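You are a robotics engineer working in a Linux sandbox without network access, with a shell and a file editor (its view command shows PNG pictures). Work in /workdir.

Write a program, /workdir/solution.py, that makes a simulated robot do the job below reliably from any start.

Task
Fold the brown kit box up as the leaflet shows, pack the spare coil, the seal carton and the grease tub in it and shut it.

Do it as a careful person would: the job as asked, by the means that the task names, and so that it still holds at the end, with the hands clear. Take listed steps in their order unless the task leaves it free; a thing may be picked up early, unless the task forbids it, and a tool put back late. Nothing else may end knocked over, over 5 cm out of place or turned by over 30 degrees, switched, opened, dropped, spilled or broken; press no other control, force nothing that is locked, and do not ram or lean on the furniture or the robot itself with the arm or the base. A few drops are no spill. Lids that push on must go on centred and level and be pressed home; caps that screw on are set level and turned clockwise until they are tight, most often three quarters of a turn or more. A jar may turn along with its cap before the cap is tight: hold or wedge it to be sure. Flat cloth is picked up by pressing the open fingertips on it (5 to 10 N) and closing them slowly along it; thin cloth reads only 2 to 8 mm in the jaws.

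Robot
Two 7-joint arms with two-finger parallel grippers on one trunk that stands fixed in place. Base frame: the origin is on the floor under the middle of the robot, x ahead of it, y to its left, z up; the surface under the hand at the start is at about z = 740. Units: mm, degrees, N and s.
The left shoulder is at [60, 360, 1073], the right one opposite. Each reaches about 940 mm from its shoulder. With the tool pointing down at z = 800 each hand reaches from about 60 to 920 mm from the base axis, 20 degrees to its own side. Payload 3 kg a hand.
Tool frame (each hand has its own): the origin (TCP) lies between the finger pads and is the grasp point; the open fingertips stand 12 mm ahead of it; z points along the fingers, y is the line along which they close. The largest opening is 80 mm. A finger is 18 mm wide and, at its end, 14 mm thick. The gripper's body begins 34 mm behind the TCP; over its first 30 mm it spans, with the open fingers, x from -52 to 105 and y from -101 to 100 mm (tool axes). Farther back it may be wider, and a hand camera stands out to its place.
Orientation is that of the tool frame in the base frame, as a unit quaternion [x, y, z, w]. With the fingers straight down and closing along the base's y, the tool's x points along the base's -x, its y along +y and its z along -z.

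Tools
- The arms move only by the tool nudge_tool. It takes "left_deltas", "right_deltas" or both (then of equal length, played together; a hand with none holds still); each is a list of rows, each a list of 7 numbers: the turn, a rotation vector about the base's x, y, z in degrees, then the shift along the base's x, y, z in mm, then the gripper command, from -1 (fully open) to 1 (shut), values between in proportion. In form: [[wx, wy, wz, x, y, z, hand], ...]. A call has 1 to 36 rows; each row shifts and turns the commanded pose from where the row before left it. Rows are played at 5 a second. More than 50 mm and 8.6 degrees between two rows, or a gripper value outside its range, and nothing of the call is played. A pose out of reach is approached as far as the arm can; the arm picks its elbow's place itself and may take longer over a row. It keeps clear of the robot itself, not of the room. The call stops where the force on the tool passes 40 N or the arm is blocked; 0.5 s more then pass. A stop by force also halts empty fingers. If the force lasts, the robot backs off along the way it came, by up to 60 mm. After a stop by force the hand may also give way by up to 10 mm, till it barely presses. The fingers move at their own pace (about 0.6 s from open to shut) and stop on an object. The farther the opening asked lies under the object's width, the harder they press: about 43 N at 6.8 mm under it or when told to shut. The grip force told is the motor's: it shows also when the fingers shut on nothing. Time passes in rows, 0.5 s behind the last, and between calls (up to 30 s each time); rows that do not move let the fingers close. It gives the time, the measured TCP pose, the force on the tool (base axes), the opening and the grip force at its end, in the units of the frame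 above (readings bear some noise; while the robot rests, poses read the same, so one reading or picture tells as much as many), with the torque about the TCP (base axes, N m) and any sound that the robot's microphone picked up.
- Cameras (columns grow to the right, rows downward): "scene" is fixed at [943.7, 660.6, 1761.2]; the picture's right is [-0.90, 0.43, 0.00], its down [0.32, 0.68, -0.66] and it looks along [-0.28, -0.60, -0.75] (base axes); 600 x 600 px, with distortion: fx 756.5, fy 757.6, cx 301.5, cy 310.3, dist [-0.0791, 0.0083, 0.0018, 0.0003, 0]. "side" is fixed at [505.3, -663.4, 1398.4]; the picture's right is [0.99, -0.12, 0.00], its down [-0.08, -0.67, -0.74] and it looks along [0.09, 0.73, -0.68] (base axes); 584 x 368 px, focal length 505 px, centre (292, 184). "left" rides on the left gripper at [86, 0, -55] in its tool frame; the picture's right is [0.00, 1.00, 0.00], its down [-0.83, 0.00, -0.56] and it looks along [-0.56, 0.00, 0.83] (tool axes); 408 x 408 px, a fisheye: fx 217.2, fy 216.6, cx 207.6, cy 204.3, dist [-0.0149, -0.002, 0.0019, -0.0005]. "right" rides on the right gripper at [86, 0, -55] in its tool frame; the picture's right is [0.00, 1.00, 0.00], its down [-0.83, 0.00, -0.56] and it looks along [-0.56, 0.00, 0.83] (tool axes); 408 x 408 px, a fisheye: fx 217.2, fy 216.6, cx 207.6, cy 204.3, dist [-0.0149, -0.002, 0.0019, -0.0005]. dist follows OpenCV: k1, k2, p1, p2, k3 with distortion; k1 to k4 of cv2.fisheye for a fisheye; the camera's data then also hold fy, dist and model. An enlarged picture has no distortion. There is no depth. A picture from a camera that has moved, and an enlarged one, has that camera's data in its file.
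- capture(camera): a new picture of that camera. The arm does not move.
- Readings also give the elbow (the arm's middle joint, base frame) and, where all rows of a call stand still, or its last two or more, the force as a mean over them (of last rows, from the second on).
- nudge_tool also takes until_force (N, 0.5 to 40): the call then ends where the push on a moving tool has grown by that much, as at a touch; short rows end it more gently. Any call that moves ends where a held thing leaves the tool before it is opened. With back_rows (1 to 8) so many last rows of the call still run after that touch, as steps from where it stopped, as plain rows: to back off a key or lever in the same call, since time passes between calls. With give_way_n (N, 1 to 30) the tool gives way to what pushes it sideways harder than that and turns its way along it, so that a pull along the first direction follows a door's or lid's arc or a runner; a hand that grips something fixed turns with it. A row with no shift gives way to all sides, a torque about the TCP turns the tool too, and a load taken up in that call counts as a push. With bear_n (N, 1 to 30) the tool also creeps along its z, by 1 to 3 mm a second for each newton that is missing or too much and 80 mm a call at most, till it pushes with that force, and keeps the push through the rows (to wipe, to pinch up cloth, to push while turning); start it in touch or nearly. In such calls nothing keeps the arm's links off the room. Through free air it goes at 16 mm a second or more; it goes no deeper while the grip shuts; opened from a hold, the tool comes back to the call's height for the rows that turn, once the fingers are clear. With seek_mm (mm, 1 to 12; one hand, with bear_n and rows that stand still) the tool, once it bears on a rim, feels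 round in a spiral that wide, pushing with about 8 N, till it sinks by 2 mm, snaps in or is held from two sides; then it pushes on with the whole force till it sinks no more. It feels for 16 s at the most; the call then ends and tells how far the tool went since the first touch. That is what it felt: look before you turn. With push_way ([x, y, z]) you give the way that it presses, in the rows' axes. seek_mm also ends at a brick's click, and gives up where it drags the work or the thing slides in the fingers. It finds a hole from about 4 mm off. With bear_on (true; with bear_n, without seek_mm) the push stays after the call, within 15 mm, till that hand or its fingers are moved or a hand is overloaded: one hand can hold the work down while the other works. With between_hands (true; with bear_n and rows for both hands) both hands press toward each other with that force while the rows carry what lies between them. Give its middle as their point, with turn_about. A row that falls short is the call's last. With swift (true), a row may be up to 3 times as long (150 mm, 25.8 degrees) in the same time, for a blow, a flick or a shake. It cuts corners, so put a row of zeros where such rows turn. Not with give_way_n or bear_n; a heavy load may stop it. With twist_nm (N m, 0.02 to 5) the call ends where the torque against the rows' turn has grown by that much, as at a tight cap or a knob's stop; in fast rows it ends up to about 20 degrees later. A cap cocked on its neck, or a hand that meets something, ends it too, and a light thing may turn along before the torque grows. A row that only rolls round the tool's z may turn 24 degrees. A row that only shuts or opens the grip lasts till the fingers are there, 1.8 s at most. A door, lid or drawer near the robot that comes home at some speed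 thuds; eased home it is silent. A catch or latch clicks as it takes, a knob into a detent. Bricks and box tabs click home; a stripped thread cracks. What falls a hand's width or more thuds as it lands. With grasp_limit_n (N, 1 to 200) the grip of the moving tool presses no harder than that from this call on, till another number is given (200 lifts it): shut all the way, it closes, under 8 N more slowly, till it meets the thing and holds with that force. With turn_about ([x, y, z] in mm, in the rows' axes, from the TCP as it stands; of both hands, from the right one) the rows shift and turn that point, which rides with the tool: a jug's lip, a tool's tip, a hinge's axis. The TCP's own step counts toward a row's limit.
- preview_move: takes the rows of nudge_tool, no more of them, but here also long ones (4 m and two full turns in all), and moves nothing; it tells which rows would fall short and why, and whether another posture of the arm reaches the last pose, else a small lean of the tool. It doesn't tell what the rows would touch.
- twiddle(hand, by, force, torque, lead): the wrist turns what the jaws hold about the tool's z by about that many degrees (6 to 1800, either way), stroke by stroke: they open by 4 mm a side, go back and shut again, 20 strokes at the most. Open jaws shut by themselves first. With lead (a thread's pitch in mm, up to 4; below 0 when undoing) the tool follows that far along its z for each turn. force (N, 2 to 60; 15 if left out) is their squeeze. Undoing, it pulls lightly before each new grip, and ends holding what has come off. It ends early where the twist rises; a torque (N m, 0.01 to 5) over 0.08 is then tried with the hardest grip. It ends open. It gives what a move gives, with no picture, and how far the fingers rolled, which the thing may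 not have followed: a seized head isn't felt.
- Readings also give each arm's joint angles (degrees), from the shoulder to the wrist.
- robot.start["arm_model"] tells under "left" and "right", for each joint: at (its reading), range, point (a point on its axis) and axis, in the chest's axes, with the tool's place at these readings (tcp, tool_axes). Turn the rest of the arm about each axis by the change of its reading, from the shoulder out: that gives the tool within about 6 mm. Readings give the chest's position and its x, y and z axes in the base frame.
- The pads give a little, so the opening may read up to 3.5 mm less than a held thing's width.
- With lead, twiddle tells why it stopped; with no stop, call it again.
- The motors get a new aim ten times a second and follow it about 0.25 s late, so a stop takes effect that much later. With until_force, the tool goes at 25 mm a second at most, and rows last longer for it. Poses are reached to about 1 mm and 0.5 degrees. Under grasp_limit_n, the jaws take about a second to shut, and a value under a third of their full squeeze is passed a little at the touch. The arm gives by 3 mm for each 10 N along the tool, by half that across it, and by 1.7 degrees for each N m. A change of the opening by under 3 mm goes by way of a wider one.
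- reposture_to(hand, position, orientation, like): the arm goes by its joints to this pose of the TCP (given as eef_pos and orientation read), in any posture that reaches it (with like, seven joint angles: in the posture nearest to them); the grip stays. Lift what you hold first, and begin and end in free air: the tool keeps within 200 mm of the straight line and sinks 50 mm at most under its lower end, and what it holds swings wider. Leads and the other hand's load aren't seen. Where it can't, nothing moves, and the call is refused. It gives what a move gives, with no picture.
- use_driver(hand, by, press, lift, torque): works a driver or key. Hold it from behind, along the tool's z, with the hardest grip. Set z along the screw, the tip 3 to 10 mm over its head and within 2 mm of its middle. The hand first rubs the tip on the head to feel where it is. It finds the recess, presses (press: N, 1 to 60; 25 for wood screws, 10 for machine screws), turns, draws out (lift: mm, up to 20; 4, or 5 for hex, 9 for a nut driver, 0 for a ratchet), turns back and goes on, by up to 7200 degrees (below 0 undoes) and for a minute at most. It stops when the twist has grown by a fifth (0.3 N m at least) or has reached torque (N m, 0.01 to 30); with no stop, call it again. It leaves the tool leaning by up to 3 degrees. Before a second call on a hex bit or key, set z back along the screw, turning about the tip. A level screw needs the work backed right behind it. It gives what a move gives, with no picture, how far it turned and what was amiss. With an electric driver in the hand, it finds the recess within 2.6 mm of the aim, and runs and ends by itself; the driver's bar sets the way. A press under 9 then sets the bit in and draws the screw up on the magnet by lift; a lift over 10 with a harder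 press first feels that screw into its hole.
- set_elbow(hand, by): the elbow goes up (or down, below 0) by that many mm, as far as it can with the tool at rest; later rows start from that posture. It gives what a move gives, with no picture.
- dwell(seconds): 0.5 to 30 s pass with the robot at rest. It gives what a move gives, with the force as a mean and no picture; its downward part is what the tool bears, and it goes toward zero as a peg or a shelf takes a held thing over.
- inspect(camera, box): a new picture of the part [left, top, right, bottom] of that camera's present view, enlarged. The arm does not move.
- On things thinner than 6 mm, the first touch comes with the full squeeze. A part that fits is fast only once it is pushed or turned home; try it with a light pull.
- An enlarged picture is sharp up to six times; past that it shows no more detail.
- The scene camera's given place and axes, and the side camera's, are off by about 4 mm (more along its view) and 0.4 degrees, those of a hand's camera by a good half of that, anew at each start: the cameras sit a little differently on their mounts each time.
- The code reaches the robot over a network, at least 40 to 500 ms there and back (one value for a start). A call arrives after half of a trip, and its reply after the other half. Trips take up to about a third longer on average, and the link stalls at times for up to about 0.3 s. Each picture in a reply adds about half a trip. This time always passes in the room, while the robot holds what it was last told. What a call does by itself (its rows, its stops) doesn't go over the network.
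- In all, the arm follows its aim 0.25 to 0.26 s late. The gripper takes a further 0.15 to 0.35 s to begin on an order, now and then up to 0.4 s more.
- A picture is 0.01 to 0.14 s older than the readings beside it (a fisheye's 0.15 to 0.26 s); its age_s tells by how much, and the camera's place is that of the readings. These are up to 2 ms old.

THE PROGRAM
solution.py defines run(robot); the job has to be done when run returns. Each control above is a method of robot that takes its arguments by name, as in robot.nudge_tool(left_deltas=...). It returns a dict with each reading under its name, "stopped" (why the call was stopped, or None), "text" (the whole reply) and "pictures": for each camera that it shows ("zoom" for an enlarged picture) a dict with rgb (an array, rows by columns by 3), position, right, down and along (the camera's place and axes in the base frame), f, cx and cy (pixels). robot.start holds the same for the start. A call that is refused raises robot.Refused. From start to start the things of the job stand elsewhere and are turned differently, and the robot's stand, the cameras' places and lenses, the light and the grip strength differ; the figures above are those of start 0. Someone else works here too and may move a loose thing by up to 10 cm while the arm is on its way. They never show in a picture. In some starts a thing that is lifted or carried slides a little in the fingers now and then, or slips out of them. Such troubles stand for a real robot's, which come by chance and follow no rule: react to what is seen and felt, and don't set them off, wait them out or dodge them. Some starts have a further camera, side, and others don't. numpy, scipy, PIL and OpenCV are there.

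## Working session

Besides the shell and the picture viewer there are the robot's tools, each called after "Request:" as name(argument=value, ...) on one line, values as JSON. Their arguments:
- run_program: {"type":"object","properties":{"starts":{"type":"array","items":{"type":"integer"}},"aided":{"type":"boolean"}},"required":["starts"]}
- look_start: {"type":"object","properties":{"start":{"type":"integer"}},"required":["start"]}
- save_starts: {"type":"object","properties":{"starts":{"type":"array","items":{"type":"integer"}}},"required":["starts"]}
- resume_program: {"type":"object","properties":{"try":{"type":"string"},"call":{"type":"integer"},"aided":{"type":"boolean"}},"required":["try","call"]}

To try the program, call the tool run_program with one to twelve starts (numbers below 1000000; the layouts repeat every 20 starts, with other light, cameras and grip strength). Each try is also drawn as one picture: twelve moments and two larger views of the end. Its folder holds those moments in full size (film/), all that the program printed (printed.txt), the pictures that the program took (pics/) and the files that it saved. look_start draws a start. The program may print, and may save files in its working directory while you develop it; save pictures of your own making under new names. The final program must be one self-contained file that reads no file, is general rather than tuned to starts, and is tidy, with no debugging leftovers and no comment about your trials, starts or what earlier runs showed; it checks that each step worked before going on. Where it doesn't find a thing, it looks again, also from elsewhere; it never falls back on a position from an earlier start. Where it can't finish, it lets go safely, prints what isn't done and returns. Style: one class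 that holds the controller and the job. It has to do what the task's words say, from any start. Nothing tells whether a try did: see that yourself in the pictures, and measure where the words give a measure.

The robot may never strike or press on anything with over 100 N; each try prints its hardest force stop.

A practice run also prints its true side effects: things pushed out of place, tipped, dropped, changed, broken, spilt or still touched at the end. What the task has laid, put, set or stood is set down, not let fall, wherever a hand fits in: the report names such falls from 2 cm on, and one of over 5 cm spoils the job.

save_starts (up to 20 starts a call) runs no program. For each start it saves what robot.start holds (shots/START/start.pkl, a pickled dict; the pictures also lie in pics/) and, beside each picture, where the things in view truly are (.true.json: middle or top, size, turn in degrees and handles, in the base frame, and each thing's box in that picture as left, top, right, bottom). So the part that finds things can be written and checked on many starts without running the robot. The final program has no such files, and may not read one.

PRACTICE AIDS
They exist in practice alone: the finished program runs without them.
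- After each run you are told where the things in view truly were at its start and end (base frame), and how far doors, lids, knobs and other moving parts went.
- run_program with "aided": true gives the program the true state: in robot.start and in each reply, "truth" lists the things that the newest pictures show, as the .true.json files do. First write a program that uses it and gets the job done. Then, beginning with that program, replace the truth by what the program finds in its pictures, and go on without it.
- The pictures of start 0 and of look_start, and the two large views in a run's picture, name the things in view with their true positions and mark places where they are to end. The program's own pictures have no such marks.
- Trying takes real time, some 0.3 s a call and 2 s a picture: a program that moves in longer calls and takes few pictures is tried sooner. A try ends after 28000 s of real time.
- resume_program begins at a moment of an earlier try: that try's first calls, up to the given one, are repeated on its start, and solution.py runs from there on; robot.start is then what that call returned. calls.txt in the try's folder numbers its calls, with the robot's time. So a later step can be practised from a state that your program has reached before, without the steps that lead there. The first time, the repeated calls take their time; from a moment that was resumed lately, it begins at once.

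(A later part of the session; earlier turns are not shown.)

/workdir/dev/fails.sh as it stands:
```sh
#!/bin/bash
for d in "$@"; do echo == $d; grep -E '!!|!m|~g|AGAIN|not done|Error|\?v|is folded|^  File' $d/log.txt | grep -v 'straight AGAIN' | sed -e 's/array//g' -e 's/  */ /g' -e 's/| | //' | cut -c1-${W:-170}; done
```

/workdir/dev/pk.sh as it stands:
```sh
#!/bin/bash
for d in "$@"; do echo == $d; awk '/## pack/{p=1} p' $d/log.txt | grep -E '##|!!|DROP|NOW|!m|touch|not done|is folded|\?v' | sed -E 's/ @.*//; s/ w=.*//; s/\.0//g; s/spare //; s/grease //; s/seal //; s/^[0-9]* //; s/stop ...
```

Request:
run_program(starts=[518,1042,1043,1046,1048,1059], aided=true)

```text
start 518: the program ran to its end; ended at 1919 s after 1342 calls; force stops 0; side effects: kit coil was dropped, not set down; spare coil was let fall 5 cm into its place; picture: runs/074_start518/film.png
truly, at the start (base frame, mm): brown kit box middle [707.0, -101.0, 741.0], turned 87.0 degrees; spare coil middle [563.0, 164.0, 754.0], turned -12.0 degrees; brown kit box inside top [705.0, -101.0, 743.0], turned 87.0 degrees; seal carton middle [679.0, 138.0, 753.0], turned 109.0 degrees; grease tub middle [618.0, -287.0, 754.0], turned 105.0 degrees; brown kit box left lid wing middle [524.0, -186.0, 741.0], turned to 0.0 degrees (shut 90.0, open 0.0); sprue bush middle [678.0, 307.0, 761.0], turned -90.0 degrees; lifting eye middle [738.0, 307.0, 773.0], turned -90.0 degrees; brown kit box left back ear middle [613.0, -199.0, 741.0], turned to 0.0 degrees (shut 90.0, open 0.0); locating ring middle [588.0, 302.0, 745.0], turned 90.0 degrees; brown kit box lid flap middle [450.0, -89.0, 741.0], turned to 0.0 degrees (shut 90.0, open 0.0); brown kit box lid middle [531.0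, -93.0, 741.0], turned to 0.0 degrees (shut 90.0, open 0.0); guide pillar middle [678.0, 367.0, 761.0], turned -90.0 degrees; return spring middle [738.0, 367.0, 769.0], turned -90.0 degrees; core insert middle [588.0, 365.0, 751.0], turned -90.0 degrees; pin holder middle [708.0, 367.0, 754.0], turned -90.0 degrees
truly, at the end (base frame, mm): brown kit box middle [479.0, -48.0, 741.0], turned -85.0 degrees; spare coil middle [519.0, -15.0, 757.0], turned 98.0 degrees; brown kit box inside top [481.0, -47.0, 743.0], turned -85.0 degrees; seal carton middle [452.0, -29.0, 756.0], turned 96.0 degrees; grease tub middle [516.0, -79.0, 756.0], turned 19.0 degrees; brown kit box right lid wing middle [490.0, -122.0, 767.0], turned to 95.0 degrees (shut 90.0, open 0.0); brown kit box right side middle [486.0, -129.0, 763.0], turned to 89.4 degrees (shut 90.0, open 0.0); brown kit box left lid wing middle [478.0, 29.0, 767.0], turned to 92.3 degrees (shut 90.0, open 0.0); brown kit box left side middle [472.0, 34.0, 763.0], turned to 89.5 degrees (shut 90.0, open 0.0); brown kit box left back ear middle [540.0, 15.0, 763.0], turned to 89.3 degrees (shut 90.0, open 0.0); brown kit box right back ear middle [549.0, -99.0, 763.0], turned to 89.3 degrees (shut 90.0, open 0.0); brown kit box lid middle [486.0, -47.0, 783.0], turned to 94.3 degrees (shut 90.0, open 0.0); brown kit box right front ear middle [418.0, -107.0, 763.0], turned to 89.5 degrees (shut 90.0, open 0.0); brown kit box back wall middle [549.0, -42.0, 763.0], turned to 87.2 degrees (shut 90.0, open 0.0); brown kit box left front ear middle [409.0, 2.0, 763.0], turned to 89.5 degrees (shut 90.0, open 0.0); brown kit box wall top middle [413.0, -53.0, 785.0], turned to 81.6 degrees (shut 90.0, open 0.0)
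truly, parts that move: brown kit box left lid wing turns from 90 (shut) to 0 (open) degrees: 0 at the start, 0 to 160.3 on the way, 92.3 at the end; brown kit box left back ear turns from 90 (shut) to 0 (open) degrees: 0 at the start, -60.4 to 152.2 on the way, 89.3 at the end; brown kit box lid flap turns from 90 (shut) to 0 (open) degrees: 0 at the start, 0 to 107.2 on the way, 85.2 at the end; brown kit box lid turns from 90 (shut) to 0 (open) degrees: 0 at the start, -0.6 to 94.3 on the way, 94.3 at the end; brown kit box back wall turns from 90 (shut) to 0 (open) degrees: -0 at the start, -2.6 to 90.6 on the way, 87.2 at the end; brown kit box right lid wing turns from 90 (shut) to 0 (open) degrees: 0 at the start, -0.1 to 162.6 on the way, 95 at the end; brown kit box left side turns from 90 (shut) to 0 (open) degrees: 0 at the start, 0 to 155 on the way, 89.5 at the end; brown kit box right back ear turns from 90 (shut) to 0 (open) degrees: 0 at the start, -50.3 to 147.2 on the way, 89.3 at the end

start 1042: the program ran to its end; ended at 1656 s after 1237 calls; force stops 1, the hardest at 40 N; side effects: spare coil was let fall 4 cm into its place; grease tub was let fall 4 cm into its place; picture: runs/074_start1042/film.png
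truly, at the start (base frame, mm): brown kit box middle [473.0, -91.0, 741.0], turned -87.0 degrees; spare coil middle [474.0, 64.0, 754.0], turned 155.0 degrees; brown kit box inside top [475.0, -91.0, 743.0], turned -87.0 degrees; seal carton middle [621.0, 98.0, 753.0], turned 0.0 degrees; grease tub middle [370.0, -325.0, 754.0], turned 88.0 degrees; brown kit box right side middle [478.0, -194.0, 741.0], turned to 0.0 degrees (shut 90.0, open 0.0); brown kit box right back ear middle [568.0, -189.0, 741.0], turned to 0.0 degrees (shut 90.0, open 0.0); brown kit box right front ear middle [385.0, -199.0, 741.0], turned to -0.0 degrees (shut 90.0, open 0.0); brown kit box right lid wing middle [656.0, -175.0, 741.0], turned to 0.0 degrees (shut 90.0, open 0.0); brown kit box left lid wing middle [647.0, 11.0, 741.0], turned to 0.0 degrees (shut 90.0, open 0.0); lifting eye middle [588.0, 307.0, 773.0], turned -90.0 degrees; brown kit box back wall middle [564.0, -87.0, 741.0], turned to -0.0 degrees (shut 90.0, open 0.0); brown kit box left back ear middle [558.0, 16.0, 741.0], turned to 0.0 degrees (shut 90.0, open 0.0); leaflet middle [852.0, -97.0, 873.0], turned -84.0 degrees; brown kit box front wall middle [382.0, -96.0, 741.0], turned to -0.0 degrees (shut 90.0, open 0.0); brown kit box wall top middle [357.0, -97.0, 741.0], turned to -0.0 degrees (shut 90.0, open 0.0)
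truly, at the end (base frame, mm): brown kit box middle [397.0, -10.0, 741.0], turned -90.0 degrees; spare coil middle [437.0, 26.0, 757.0], turned -91.0 degrees; brown kit box inside top [399.0, -10.0, 743.0], turned -90.0 degrees; seal carton middle [372.0, -10.0, 756.0], turned -90.0 degrees; grease tub middle [434.0, -46.0, 756.0], turned 81.0 degrees; brown kit box left lid wing middle [402.0, 66.0, 767.0], turned to 91.4 degrees (shut 90.0, open 0.0); brown kit box right lid wing middle [402.0, -86.0, 767.0], turned to 94.8 degrees (shut 90.0, open 0.0); brown kit box left side middle [398.0, 71.0, 763.0], turned to 89.8 degrees (shut 90.0, open 0.0); brown kit box right side middle [397.0, -92.0, 763.0], turned to 89.3 degrees (shut 90.0, open 0.0); brown kit box left back ear middle [464.0, 47.0, 763.0], turned to 89.3 degrees (shut 90.0, open 0.0); brown kit box right back ear middle [463.0, -68.0, 763.0], turned to 89.4 degrees (shut 90.0, open 0.0); brown kit box lid middle [405.0, -10.0, 783.0], turned to 94.0 degrees (shut 90.0, open 0.0); brown kit box left front ear middle [332.0, 44.0, 763.0], turned to 89.5 degrees (shut 90.0, open 0.0); brown kit box right front ear middle [332.0, -65.0, 763.0], turned to 89.5 degrees (shut 90.0, open 0.0); locating ring middle [438.0, 302.0, 745.0], turned 90.0 degrees; sprue bush middle [528.0, 307.0, 761.0], turned -90.0 degrees
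truly, parts that move: brown kit box right side turns from 90 (shut) to 0 (open) degrees: 0 at the start, 0 to 156.3 on the way, 89.3 at the end; brown kit box right back ear turns from 90 (shut) to 0 (open) degrees: 0 at the start, -64.4 to 153.6 on the way, 89.4 at the end; brown kit box right front ear turns from 90 (shut) to 0 (open) degrees: -0 at the start, -63.8 to 146.1 on the way, 89.5 at the end; brown kit box right lid wing turns from 90 (shut) to 0 (open) degrees: 0 at the start, 0 to 162.5 on the way, 94.8 at the end; brown kit box left lid wing turns from 90 (shut) to 0 (open) degrees: 0 at the start, -0.1 to 161.1 on the way, 91.4 at the end; brown kit box back wall turns from 90 (shut) to 0 (open) degrees: -0 at the start, -3.1 to 90.6 on the way, 87.1 at the end; brown kit box left back ear turns from 90 (shut) to 0 (open) degrees: 0 at the start, -57.5 to 152.3 on the way, 89.3 at the end; brown kit box front wall turns from 90 (shut) to 0 (open) degrees: -0 at the start, -0.1 to 90.6 on the way, 89.3 at the end

start 1043: the program ran to its end; ended at 1822 s after 1183 calls; force stops 3, the hardest at 40 N; side effects: spare coil was let fall 3 cm into its place; seal carton was let fall 4 cm into its place; picture: runs/074_start1043/film.png
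truly, at the start (base frame, mm): brown kit box middle [412.0, -26.0, 741.0], turned -23.0 degrees; spare coil middle [663.0, 336.0, 754.0], turned 160.0 degrees; brown kit box inside top [413.0, -24.0, 743.0], turned -23.0 degrees; seal carton middle [359.0, 291.0, 753.0], turned 37.0 degrees; grease tub middle [562.0, -177.0, 754.0], turned 168.0 degrees; sprue bush middle [528.0, 407.0, 761.0], turned -90.0 degrees; lifting eye middle [588.0, 407.0, 773.0], turned -90.0 degrees; guide pillar middle [528.0, 467.0, 761.0], turned -90.0 degrees; return spring middle [588.0, 467.0, 769.0], turned -90.0 degrees; locating ring middle [438.0, 402.0, 745.0], turned 90.0 degrees; pin holder middle [558.0, 467.0, 754.0], turned -90.0 degrees; core insert middle [438.0, 465.0, 751.0], turned -90.0 degrees; brown kit box lid flap middle [511.0, 212.0, 741.0], turned to 0.0 degrees (shut 90.0, open 0.0); brown kit box right front ear middle [471.0, -151.0, 741.0], turned to -0.0 degrees (shut 90.0, open 0.0); guide pillar middle [528.0, 527.0, 761.0], turned -90.0 degrees; return spring middle [588.0, 527.0, 769.0], turned -90.0 degrees
truly, at the end (base frame, mm): brown kit box middle [442.0, -73.0, 741.0], turned -86.0 degrees; spare coil middle [461.0, -25.0, 757.0], turned -87.0 degrees; brown kit box inside top [444.0, -73.0, 743.0], turned -86.0 degrees; seal carton middle [400.0, -31.0, 756.0], turned 94.0 degrees; grease tub middle [564.0, -214.0, 754.0], turned 79.0 degrees; brown kit box right lid wing middle [596.0, -137.0, 819.0], turned to 95.0 degrees (shut 90.0, open 0.0); brown kit box right side middle [448.0, -155.0, 763.0], turned to 89.0 degrees (shut 90.0, open 0.0); sprue bush middle [528.0, 407.0, 761.0], turned -90.0 degrees; lifting eye middle [588.0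, 407.0, 773.0], turned -90.0 degrees; brown kit box right back ear middle [513.0, -125.0, 763.0], turned to 86.3 degrees (shut 90.0, open 0.0); locating ring middle [438.0, 402.0, 745.0], turned 90.0 degrees; brown kit box right front ear middle [380.0, -133.0, 763.0], turned to 89.5 degrees (shut 90.0, open 0.0); guide pillar middle [528.0, 467.0, 761.0], turned -90.0 degrees; brown kit box lid flap middle [648.0, -57.0, 859.0], turned to 59.1 degrees (shut 90.0, open 0.0); brown kit box wall top middle [376.0, -78.0, 785.0], turned to 82.1 degrees (shut 90.0, open 0.0); core insert middle [438.0, 465.0, 751.0], turned -90.0 degrees
truly, parts that move: brown kit box lid flap turns from 90 (shut) to 0 (open) degrees: 0 at the start, 0 to 102.8 on the way, 59.1 at the end; brown kit box right front ear turns from 90 (shut) to 0 (open) degrees: -0 at the start, -61.2 to 146.7 on the way, 89.5 at the end; brown kit box lid turns from 90 (shut) to 0 (open) degrees: 0 at the start, -1 to 1.1 on the way, -0.9 at the end; brown kit box left lid wing turns from 90 (shut) to 0 (open) degrees: 0 at the start, -0.1 to 161 on the way, 91 at the end; brown kit box right lid wing turns from 90 (shut) to 0 (open) degrees: 0 at the start, -0.1 to 161.2 on the way, 95 at the end; brown kit box inner wall turns from 90 (shut) to 0 (open) degrees: 0 at the start, -1.6 to 108.6 on the way, 96.8 at the end; brown kit box wall top turns from 90 (shut) to 0 (open) degrees: -0 at the start, -0 to 97.9 on the way, 82.1 at the end; brown kit box front wall turns from 90 (shut) to 0 (open) degrees: -0 at the start, -0.3 to 90.6 on the way, 89.4 at the end

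start 1046: the program ran to its end; ended at 2069 s after 1179 calls; force stops 1, the hardest at 40 N; side effects: spare coil was let fall 4 cm into its place; seal carton was let fall 3 cm into its place; picture: runs/074_start1046/film.png
truly, at the start (base frame, mm): brown kit box middle [501.0, -19.0, 741.0], turned -81.0 degrees; spare coil middle [555.0, 274.0, 754.0], turned -129.0 degrees; brown kit box inside top [503.0, -19.0, 743.0], turned -81.0 degrees; seal carton middle [448.0, 188.0, 753.0], turned 98.0 degrees; grease tub middle [731.0, -208.0, 754.0], turned 0.0 degrees; brown kit box right side middle [516.0, -121.0, 741.0], turned to 0.0 degrees (shut 90.0, open 0.0); sprue bush middle [628.0, 357.0, 761.0], turned -90.0 degrees; lifting eye middle [688.0, 357.0, 773.0], turned -90.0 degrees; brown kit box right front ear middle [425.0, -135.0, 741.0], turned to -0.0 degrees (shut 90.0, open 0.0); brown kit box right back ear middle [605.0, -107.0, 741.0], turned to 0.0 degrees (shut 90.0, open 0.0); locating ring middle [538.0, 352.0, 745.0], turned 90.0 degrees; brown kit box left back ear middle [575.0, 96.0, 741.0], turned to 0.0 degrees (shut 90.0, open 0.0); brown kit box left lid wing middle [664.0, 100.0, 741.0], turned to 0.0 degrees (shut 90.0, open 0.0); guide pillar middle [628.0, 417.0, 761.0], turned -90.0 degrees; return spring middle [688.0, 417.0, 769.0], turned -90.0 degrees; pin holder middle [658.0, 417.0, 754.0], turned -90.0 degrees
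truly, at the end (base frame, mm): brown kit box middle [416.0, -11.0, 741.0], turned -90.0 degrees; brown kit box inside top [417.0, -11.0, 743.0], turned -90.0 degrees; seal carton middle [390.0, -2.0, 756.0], turned 92.0 degrees; grease tub middle [449.0, -41.0, 756.0], turned 0.0 degrees; brown kit box right lid wing middle [420.0, -87.0, 767.0], turned to 94.0 degrees (shut 90.0, open 0.0); brown kit box right side middle [415.0, -93.0, 763.0], turned to 89.4 degrees (shut 90.0, open 0.0); brown kit box right back ear middle [481.0, -69.0, 763.0], turned to 89.4 degrees (shut 90.0, open 0.0); brown kit box lid middle [423.0, -11.0, 783.0], turned to 94.3 degrees (shut 90.0, open 0.0); brown kit box right front ear middle [349.0, -65.0, 763.0], turned to 89.5 degrees (shut 90.0, open 0.0); brown kit box back wall middle [486.0, -12.0, 763.0], turned to 87.2 degrees (shut 90.0, open 0.0); brown kit box wall top middle [350.0, -11.0, 785.0], turned to 83.4 degrees (shut 90.0, open 0.0); locating ring middle [538.0, 352.0, 745.0], turned 90.0 degrees; brown kit box lid flap middle [358.0, -11.0, 764.0], turned to 85.3 degrees (shut 90.0, open 0.0); spacer block middle [443.0, 407.0, 757.0], turned -90.0 degrees; brown kit box inner wall middle [353.0, -11.0, 764.0], turned to 95.6 degrees (shut 90.0, open 0.0); brown kit box front wall middle [346.0, -11.0, 763.0], turned to 89.3 degrees (shut 90.0, open 0.0)
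truly, parts that move: brown kit box right side turns from 90 (shut) to 0 (open) degrees: 0 at the start, 0 to 156.1 on the way, 89.4 at the end; brown kit box right front ear turns from 90 (shut) to 0 (open) degrees: -0 at the start, -63.2 to 145.7 on the way, 89.5 at the end; brown kit box right back ear turns from 90 (shut) to 0 (open) degrees: 0 at the start, -64 to 151.7 on the way, 89.4 at the end; brown kit box left back ear turns from 90 (shut) to 0 (open) degrees: 0 at the start, -61.7 to 155.1 on the way, 89.3 at the end; brown kit box left lid wing turns from 90 (shut) to 0 (open) degrees: 0 at the start, 0 to 161.1 on the way, 92.6 at the end; brown kit box left side turns from 90 (shut) to 0 (open) degrees: 0 at the start, 0 to 155.4 on the way, 89.7 at the end; brown kit box left front ear turns from 90 (shut) to 0 (open) degrees: -0 at the start, -61.7 to 147.2 on the way, 89.5 at the end; brown kit box front wall turns from 90 (shut) to 0 (open) degrees: -0 at the start, -0.1 to 90.6 on the way, 89.3 at the end

start 1048: the program ran to its end; ended at 2294 s after 1138 calls; force stops 1, the hardest at 40 N; side effects: mould riser1 was pushed out of place; picture: runs/074_start1048/film.png
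truly, at the start (base frame, mm): brown kit box middle [548.0, 44.0, 741.0], turned -120.0 degrees; spare coil middle [686.0, 206.0, 754.0], turned 122.0 degrees; brown kit box inside top [550.0, 43.0, 743.0], turned -120.0 degrees; seal carton middle [546.0, 239.0, 753.0], turned 4.0 degrees; grease tub middle [505.0, -140.0, 754.0], turned -63.0 degrees; sprue bush middle [628.0, 357.0, 761.0], turned -90.0 degrees; locating ring middle [538.0, 352.0, 745.0], turned 90.0 degrees; brown kit box left front ear middle [519.0, 179.0, 741.0], turned to -0.0 degrees (shut 90.0, open 0.0); lifting eye middle [688.0, 357.0, 773.0], turned -90.0 degrees; brown kit box right lid wing middle [657.0, -126.0, 741.0], turned to 0.0 degrees (shut 90.0, open 0.0); brown kit box right back ear middle [575.0, -91.0, 741.0], turned to 0.0 degrees (shut 90.0, open 0.0); core insert middle [538.0, 415.0, 751.0], turned -90.0 degrees; brown kit box left side middle [599.0, 133.0, 741.0], turned to 0.0 degrees (shut 90.0, open 0.0); spacer block middle [443.0, 407.0, 757.0], turned -90.0 degrees; guide pillar middle [628.0, 417.0, 761.0], turned -90.0 degrees; brown kit box wall top middle [448.0, 101.0, 741.0], turned to -0.0 degrees (shut 90.0, open 0.0)
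truly, at the end (base frame, mm): brown kit box middle [326.0, 375.0, 737.0], turned -82.0 degrees; spare coil middle [404.0, 254.0, 754.0], turned -178.0 degrees; brown kit box inside top [328.0, 375.0, 739.0], turned -82.0 degrees; seal carton middle [554.0, 248.0, 753.0], turned 180.0 degrees; grease tub middle [484.0, -213.0, 754.0], turned -153.0 degrees; brown kit box right lid wing middle [515.0, 308.0, 762.0], turned to 1.0 degrees (shut 90.0, open 0.0); brown kit box right back ear middle [397.0, 329.0, 767.0], turned to 87.7 degrees (shut 90.0, open 0.0); brown kit box lid middle [499.0, 400.0, 760.0], turned to 0.1 degrees (shut 90.0, open 0.0); brown kit box right side middle [335.0, 295.0, 760.0], turned to 92.0 degrees (shut 90.0, open 0.0); brown kit box back wall middle [415.0, 388.0, 749.0], turned to -0.2 degrees (shut 90.0, open 0.0); brown kit box lid flap middle [579.0, 411.0, 770.0], turned to 0.7 degrees (shut 90.0, open 0.0); sprue bush middle [628.0, 357.0, 761.0], turned -90.0 degrees; brown kit box left back ear middle [383.0, 441.0, 765.0], turned to 83.5 degrees (shut 90.0, open 0.0); guide pillar middle [628.0, 417.0, 761.0], turned -90.0 degrees; lifting eye middle [688.0, 358.0, 773.0], turned -92.0 degrees; brown kit box left lid wing middle [489.0, 492.0, 758.0], turned to 0.8 degrees (shut 90.0, open 0.0)
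truly, parts that move: brown kit box left front ear turns from 90 (shut) to 0 (open) degrees: -0 at the start, -63.5 to 149.1 on the way, 88.5 at the end; brown kit box right lid wing turns from 90 (shut) to 0 (open) degrees: 0 at the start, 0 to 1 on the way, 1 at the end; brown kit box right back ear turns from 90 (shut) to 0 (open) degrees: 0 at the start, -61.6 to 152.6 on the way, 87.7 at the end; brown kit box left side turns from 90 (shut) to 0 (open) degrees: 0 at the start, 0 to 156.1 on the way, 91.9 at the end; brown kit box wall top turns from 90 (shut) to 0 (open) degrees: -0 at the start, -16.7 to 98.2 on the way, 22.8 at the end; brown kit box inner wall turns from 90 (shut) to 0 (open) degrees: 0 at the start, -1.5 to 135.3 on the way, 80.4 at the end; brown kit box front wall turns from 90 (shut) to 0 (open) degrees: -0 at the start, -0.1 to 90.7 on the way, 50.4 at the end; brown kit box right side turns from 90 (shut) to 0 (open) degrees: 0 at the start, 0 to 155.4 on the way, 92 at the end

start 1059: the program ran to its end; ended at 1880 s after 1437 calls; force stops 0; side effects: grease tub was let fall 5 cm into its place; picture: runs/074_start1059/film.png
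truly, at the start (base frame, mm): brown kit box middle [547.0, -62.0, 741.0], turned -103.0 degrees; spare coil middle [745.0, 146.0, 754.0], turned -26.0 degrees; brown kit box inside top [548.0, -63.0, 743.0], turned -103.0 degrees; seal carton middle [470.0, 219.0, 753.0], turned -147.0 degrees; grease tub middle [506.0, -337.0, 754.0], turned 171.0 degrees; brown kit box right side middle [524.0, -163.0, 741.0], turned to 0.0 degrees (shut 90.0, open 0.0); brown kit box right back ear middle [612.0, -182.0, 741.0], turned to 0.0 degrees (shut 90.0, open 0.0); brown kit box left side middle [569.0, 38.0, 741.0], turned to 0.0 degrees (shut 90.0, open 0.0); sprue bush middle [628.0, 307.0, 761.0], turned -90.0 degrees; brown kit box left front ear middle [479.0, 58.0, 741.0], turned to -0.0 degrees (shut 90.0, open 0.0); locating ring middle [538.0, 302.0, 745.0], turned 90.0 degrees; lifting eye middle [688.0, 307.0, 773.0], turned -90.0 degrees; brown kit box right front ear middle [434.0, -143.0, 741.0], turned to -0.0 degrees (shut 90.0, open 0.0); brown kit box left back ear middle [657.0, 18.0, 741.0], turned to 0.0 degrees (shut 90.0, open 0.0); brown kit box back wall middle [635.0, -82.0, 741.0], turned to -0.0 degrees (shut 90.0, open 0.0); brown kit box right lid wing middle [701.0, -192.0, 741.0], turned to 0.0 degrees (shut 90.0, open 0.0)
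truly, at the end (base frame, mm): brown kit box middle [445.0, 10.0, 741.0], turned -93.0 degrees; spare coil middle [480.0, 50.0, 757.0], turned 83.0 degrees; brown kit box inside top [447.0, 10.0, 743.0], turned -93.0 degrees; seal carton middle [417.0, 12.0, 763.0], turned 87.0 degrees; grease tub middle [476.0, -26.0, 756.0], turned 168.0 degrees; brown kit box right lid wing middle [446.0, -66.0, 768.0], turned to 94.5 degrees (shut 90.0, open 0.0); brown kit box right side middle [441.0, -71.0, 763.0], turned to 89.7 degrees (shut 90.0, open 0.0); brown kit box right back ear middle [508.0, -50.0, 763.0], turned to 89.3 degrees (shut 90.0, open 0.0); brown kit box lid middle [452.0, 10.0, 784.0], turned to 93.0 degrees (shut 90.0, open 0.0); brown kit box right front ear middle [377.0, -41.0, 763.0], turned to 89.5 degrees (shut 90.0, open 0.0); brown kit box back wall middle [515.0, 7.0, 763.0], turned to 87.0 degrees (shut 90.0, open 0.0); spacer block middle [443.0, 357.0, 757.0], turned -90.0 degrees; locating ring middle [538.0, 302.0, 745.0], turned 90.0 degrees; brown kit box wall top middle [379.0, 13.0, 785.0], turned to 83.5 degrees (shut 90.0, open 0.0); core insert middle [538.0, 365.0, 751.0], turned -90.0 degrees; brown kit box lid flap middle [387.0, 13.0, 767.0], turned to 86.5 degrees (shut 90.0, open 0.0)
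truly, parts that move: brown kit box right side turns from 90 (shut) to 0 (open) degrees: 0 at the start, 0 to 155.1 on the way, 89.7 at the end; brown kit box right back ear turns from 90 (shut) to 0 (open) degrees: 0 at the start, -60.6 to 149.8 on the way, 89.3 at the end; brown kit box left side turns from 90 (shut) to 0 (open) degrees: 0 at the start, 0 to 155.1 on the way, 89.6 at the end; brown kit box left front ear turns from 90 (shut) to 0 (open) degrees: -0 at the start, -60.7 to 144.1 on the way, 89.5 at the end; brown kit box right front ear turns from 90 (shut) to 0 (open) degrees: -0 at the start, -60.7 to 147.3 on the way, 89.5 at the end; brown kit box left back ear turns from 90 (shut) to 0 (open) degrees: 0 at the start, -60.7 to 152.1 on the way, 89.3 at the end; brown kit box back wall turns from 90 (shut) to 0 (open) degrees: -0 at the start, -3.1 to 90.6 on the way, 87 at the end; brown kit box right lid wing turns from 90 (shut) to 0 (open) degrees: 0 at the start, -0.1 to 162.2 on the way, 94.5 at the end
```

```bash
cd /workdir; awk '/## lock/{p=1} p' runs/074_start1048/log.txt | sed -E 's/\(the readings[^[]*//' | cut -c1-150 | head -34; W=150 dev/fails.sh runs/074_start{1042,1046} | grep '!m' | sed -E 's/\(the readings[^[]*//'; W=200 N=9 dev/pk.sh runs/074_start1043 | tail -7
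```

```text
852 ## lock the front wall @503,0,1 sw0,1 | | d-0,-0,-0 
862 square_sides:895 | ls=92 rs=92 | d-0,-0,-0 L0,4,-0 R-0,-4,-0
885    v25 n1 0.86 d-1,1,-0
902 roll_front:946 | fw=48 iw=8 wt=34 | d0,1,-0 L-2,1,0 R-2,-0,20
914 roll_front:947 | fw=89 iw=33 lfe=90 wt=98 | d0,1,-0 L8,-1,4 R-3,-1,21
918 lock_front:985 | iw=49 | d0,1,-0 L2,1,4 R-2,1,20
922 lock_front:987 | iw=42 | d-10,1,1 
928 lock_front:988 | bw=-13 fl=11 fw=84 iw=89 wt=54 | d-7,-1,-0 
931 squeeze_front:968 | bw=-10 fl=8 iw=92 | d-6,-1,-0 
934 squeeze_front:969 | bw=-7 fl=5 iw=113 wt=34 | d-6,-1,-0 
938 squeeze_front:970 | fw=88 iw=120 wt=28 | d-6,-1,-0 
940 squeeze_front:968 | bw=0 fl=0 fw=54 iw=68 wt=45 | d7,-2,-0 
943 squeeze_front:969 | iw=90 lfe=87 wt=26 | d13,-2,-0 
947 squeeze_front:970 | bw=-3 iw=100 ls=89 wt=15 | d13,-2,-0 
948 squeeze_front:968 | bw=-0 fw=50 iw=74 wt=38 | d13,-2,-0 
951 squeeze_front:969 | bw=-3 fw=55 iw=99 lbe=84 wt=11 | d15,-2,-0 
955 squeeze_front:970 | iw=106 wt=3 | d15,-2,-0 L-0,1,3
960 squeeze_front:973 | iw=109 wt=-1 | d15,-2,-0 L0,-1,3
963 squeeze_front:973 | ls=86 | d15,-2,-0 L1,-0,4
970 squeeze_front:973 | wt=-4 | d15,-2,-0 L0,0,3
976 squeeze_front:973 | iw=111 | d15,-1,-0 
991 lock_front:991 | bw=-0 fw=50 iw=86 wt=25 | d15,-1,-0 
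991 !! the fingers do not hold what they should w=80.0,77.9 | | d15,-1,-0 
994 release:424 | iw=68 wt=22 | d15,-1,-0 
reset left [2. 1.] -1
reset right [21. -4.] -3
1006    v26 n2 1.00 d-0,1,-0 fw=52/50 wt=10/22 iw=78/68 lfe=87/84 rfe=89/88
1006 ## lock the front wall AGAIN @520,-1,1 sw0,1 | | d-0,1,-0 
1017 square_sides:895 | ls=92 | d-1,1,-0 L-0,5,-0 R1,-4,1
1040    v27 n1 0.87 d-0,0,-0
1059 reroll_front:960 | fw=85 lfe=90 | d-0,1,-0 R-4,-1,20
1064 reroll_front:961 | fw=51 | d-0,1,-0 R-3,-1,21
1073 reroll_front:962 | fw=89 | d-0,1,-0 L-3,0,1 R-2,-2,21
1078 reroll_front:963 | iw=81 wt=34 | d-0,1,-0 L-1,2,1 R-3,-1,20
576 !m raise_front:924 stopped in row 5 (right hand): F at 40 N [-17
1664 !m draw_clear:1112 stopped in row 4 (left hand): F at 40 N [-26
## pack carton;DROP carton [-24. 49. 72.];!! injected; NOW carton ([-23, 48, 16], 90, 0) [-26. 32.] 1
## set carton right;!! touch 29.2 0.2;!! touch 29 0.2; NOW carton ([-24, 48, 16], 93, 0) [-27. 29.] 1
## set carton right AGAIN;!! touch 29.1 0.1;!! touch 29.1 0.1; NOW carton ([-25, 46, 16], 96, 0) [-25. 47.] 1
## set carton right AGAIN;!! touch 29 0;!! touch 29 0; NOW carton ([-26, 44, 16], 101, 0) [-26. 45.] 1
## set tray down AGAIN;!m seize_front_wall:1023 (left hand): F at 40 N [-63. 40. 29.]
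## set tray down AGAIN;!m seize_front_wall:1023 (left hand): F at 40 N [-62. 36. 29.]
```

```bash
cd /workdir; wc -l src/*.py; grep -n "reroll_front" runs/074_start1048/log.txt | head; tail -60 runs/074_start1048/log.txt | cut -c1-260
```

```text
   90 src/a_head.py
  103 src/a_model.py
  259 src/b_motion.py
  288 src/c_vision.py
  708 src/d_job.py
 1448 total
117:1059 reroll_front:960 | fw=85 lfe=90 | d-0,1,-0 R-4,-1,20
118:1064 reroll_front:961 | fw=51 | d-0,1,-0 R-3,-1,21
119:1073 reroll_front:962 | fw=89 | d-0,1,-0 L-3,0,1 R-2,-2,21
120:1078 reroll_front:963 | iw=81 wt=34 | d-0,1,-0 L-1,2,1 R-3,-1,20
130:1157 reroll_front:960 | fw=87 | d1,1,0 L-3,1,2 R-5,-2,20
131:1163 reroll_front:961 | fw=51 | d1,1,0 R-4,-0,21
132:1172 reroll_front:962 | fw=84 | d1,1,0 L-3,-1,0 R-5,-0,21
133:1177 reroll_front:963 | fw=80 iw=93 wt=8 | d1,1,0 L-4,-0,0 R-1,-1,21
145:1276 reroll_front:960 | fw=87 | d-0,1,-0 R-4,-2,20
146:1281 reroll_front:961 | fw=51 | d1,1,-0 R-4,-1,20
1874 ?v v65 n2 0.75 d-508,-4,8 fw=91/50 wt=90/23 rfe=0/88
1874 ## fold the back wall @833,382,0 sw-3,-6 | | d-508,-4,8 
1894 !! the fingers do not hold what they should w=0.0,79.6 | | d-508,-4,8 
reset left [1. 2.] -1
reset right [20. -3.] -3
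1910 ?v v66 n2 0.07 d-508,-4,8 fw=91/50 wt=90/23 rfe=0/88
1920 ?v v67 n2 0.75 d-510,-4,8 fw=91/50 wt=90/23 rfe=0/88
1920 ## fold the back wall AGAIN @836,382,0 sw-3,-6 | | d-510,-4,8 
1939 !! the fingers do not hold what they should w=0.0,79.6 | | d-510,-4,8 
reset left [2. 1.] -2
reset right [18. -3.] -3
1955 ?v v68 n2 0.07 d-510,-4,8 fw=91/50 wt=90/23 rfe=0/88
1964 ?v v69 n2 0.68 d-509,-5,8 fw=91/50 wt=90/23 rfe=0/88
1964 ## fold the back wall AGAIN @835,382,0 sw-4,-6 | | d-509,-5,8 
1984 !! the fingers do not hold what they should w=0.0,79.6 | | d-509,-5,8 
reset left [7. 2.] -2
reset right [16. -3.] -3
1999 ?v v70 n2 0.08 d-509,-5,8 fw=91/50 wt=90/23 rfe=0/88
2009 ?v v71 n2 0.59 d-537,-4,8 fw=91/50 wt=90/23 rfe=0/88
2009 ## fold the back wall AGAIN @862,382,0 sw-4,-6 | | d-537,-4,8 
2030 !! the fingers do not hold what they should w=0.0,79.6 | | d-537,-4,8 
reset left [5. 3.] -2
reset right [16. -3.] -3
2046 ?v v72 n2 0.09 d-537,-4,8 fw=91/50 wt=90/23 rfe=0/88
2057 ?v v73 n2 0.71 d-527,-5,8 fw=91/50 wt=90/23 rfe=0/88
2057 ## fold the back wall AGAIN @853,382,0 sw-4,-6 | | d-527,-5,8 
2076 !! the fingers do not hold what they should w=0.1,79.6 | | d-527,-5,8 
reset left [7. 3.] -2
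reset right [14. -3.] -3
2092 ?v v74 n2 0.11 d-527,-5,8 fw=91/50 wt=90/23 rfe=0/88
2101 ?v v75 n2 0.63 d-525,-6,8 fw=91/50 wt=90/23 rfe=0/88
2101 ## fold the back wall AGAIN @851,382,0 sw-4,-6 | | d-525,-6,8 
2120 !! the fingers do not hold what they should w=0.0,79.6 | | d-525,-6,8 
reset left [7. 2.] -2
reset right [19. -3.] -3
2135 ?v v76 n2 0.10 d-525,-6,8 fw=91/50 wt=90/23 rfe=0/88
2146 ?v v77 n2 0.61 d-551,-8,8 fl=-6/7 fw=91/50 wt=90/23 rfe=0/88
2146 ## fold the back wall AGAIN @876,383,-0 sw-4,-6 | | d-551,-8,8 
2165 !! the fingers do not hold what they should w=0.1,79.6 | | d-551,-8,8 L-1,0,5
reset left [5. 2.] -2
reset right [15. -3.] -3
2181 ?v v78 n2 0.07 d-551,-8,8 fl=-6/7 fw=91/50 wt=90/23 rfe=0/88
2192 ?v v79 n2 0.63 d-551,-8,8 fl=-6/7 fw=91/50 wt=90/23 rfe=0/88
2199 ?v v80 n4 0.72 d-661,-10,8 fl=-6/7 fw=91/50 wt=90/23 rfe=0/88
2199 ## fold the back wall AGAIN @986,383,-0 sw2,3 | | d-661,-10,8 
2214 !m seize_front_wall:1021 out of reachw 10 (row 10: the arm is stretched; short by 38.0 mm and 1.0 degrees)[-102.   19.  188.]sw-177,-4 | | d-661,-10,8 
reset left [   3. -177.] -1
reset right [19. -4.] -3
2226 ?v v81 n2 0.08 d-661,-10,8 fl=-6/7 fw=91/50 wt=90/23 rfe=0/88
2236 ?v v82 n2 0.70 d-516,-10,8 fl=-6/7 fw=91/50 wt=90/23 rfe=0/88
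2236 ## fold the back wall AGAIN @841,383,-0 sw-3,-6 | | d-516,-10,8 
2256 !! the fingers do not hold what they should w=0.2,79.6 | | d-516,-10,8 L-2,-1,7
reset left [5. 1.] -2
reset right [17. -3.] -3
2272 ?v v83 n2 0.09 d-516,-10,8 fl=-6/7 fw=91/50 wt=90/23 rfe=0/88
2281 ?v v84 n2 0.65 d-547,-10,8 fl=-6/7 fw=92/50 wt=90/23 rfe=0/88
reset left [17. -3.] -2
reset right [30. -6.] -3
The job is not done. Could not fold the back wall, nor do what follows it: 9 tries have failed.
2294 END | bw=-7 fl=7 fw=50 iw=80 lbe=84 lfe=88 ls=92 rbe=88 rfe=88 rs=92 wt=23 | d-547,-10,8 
```

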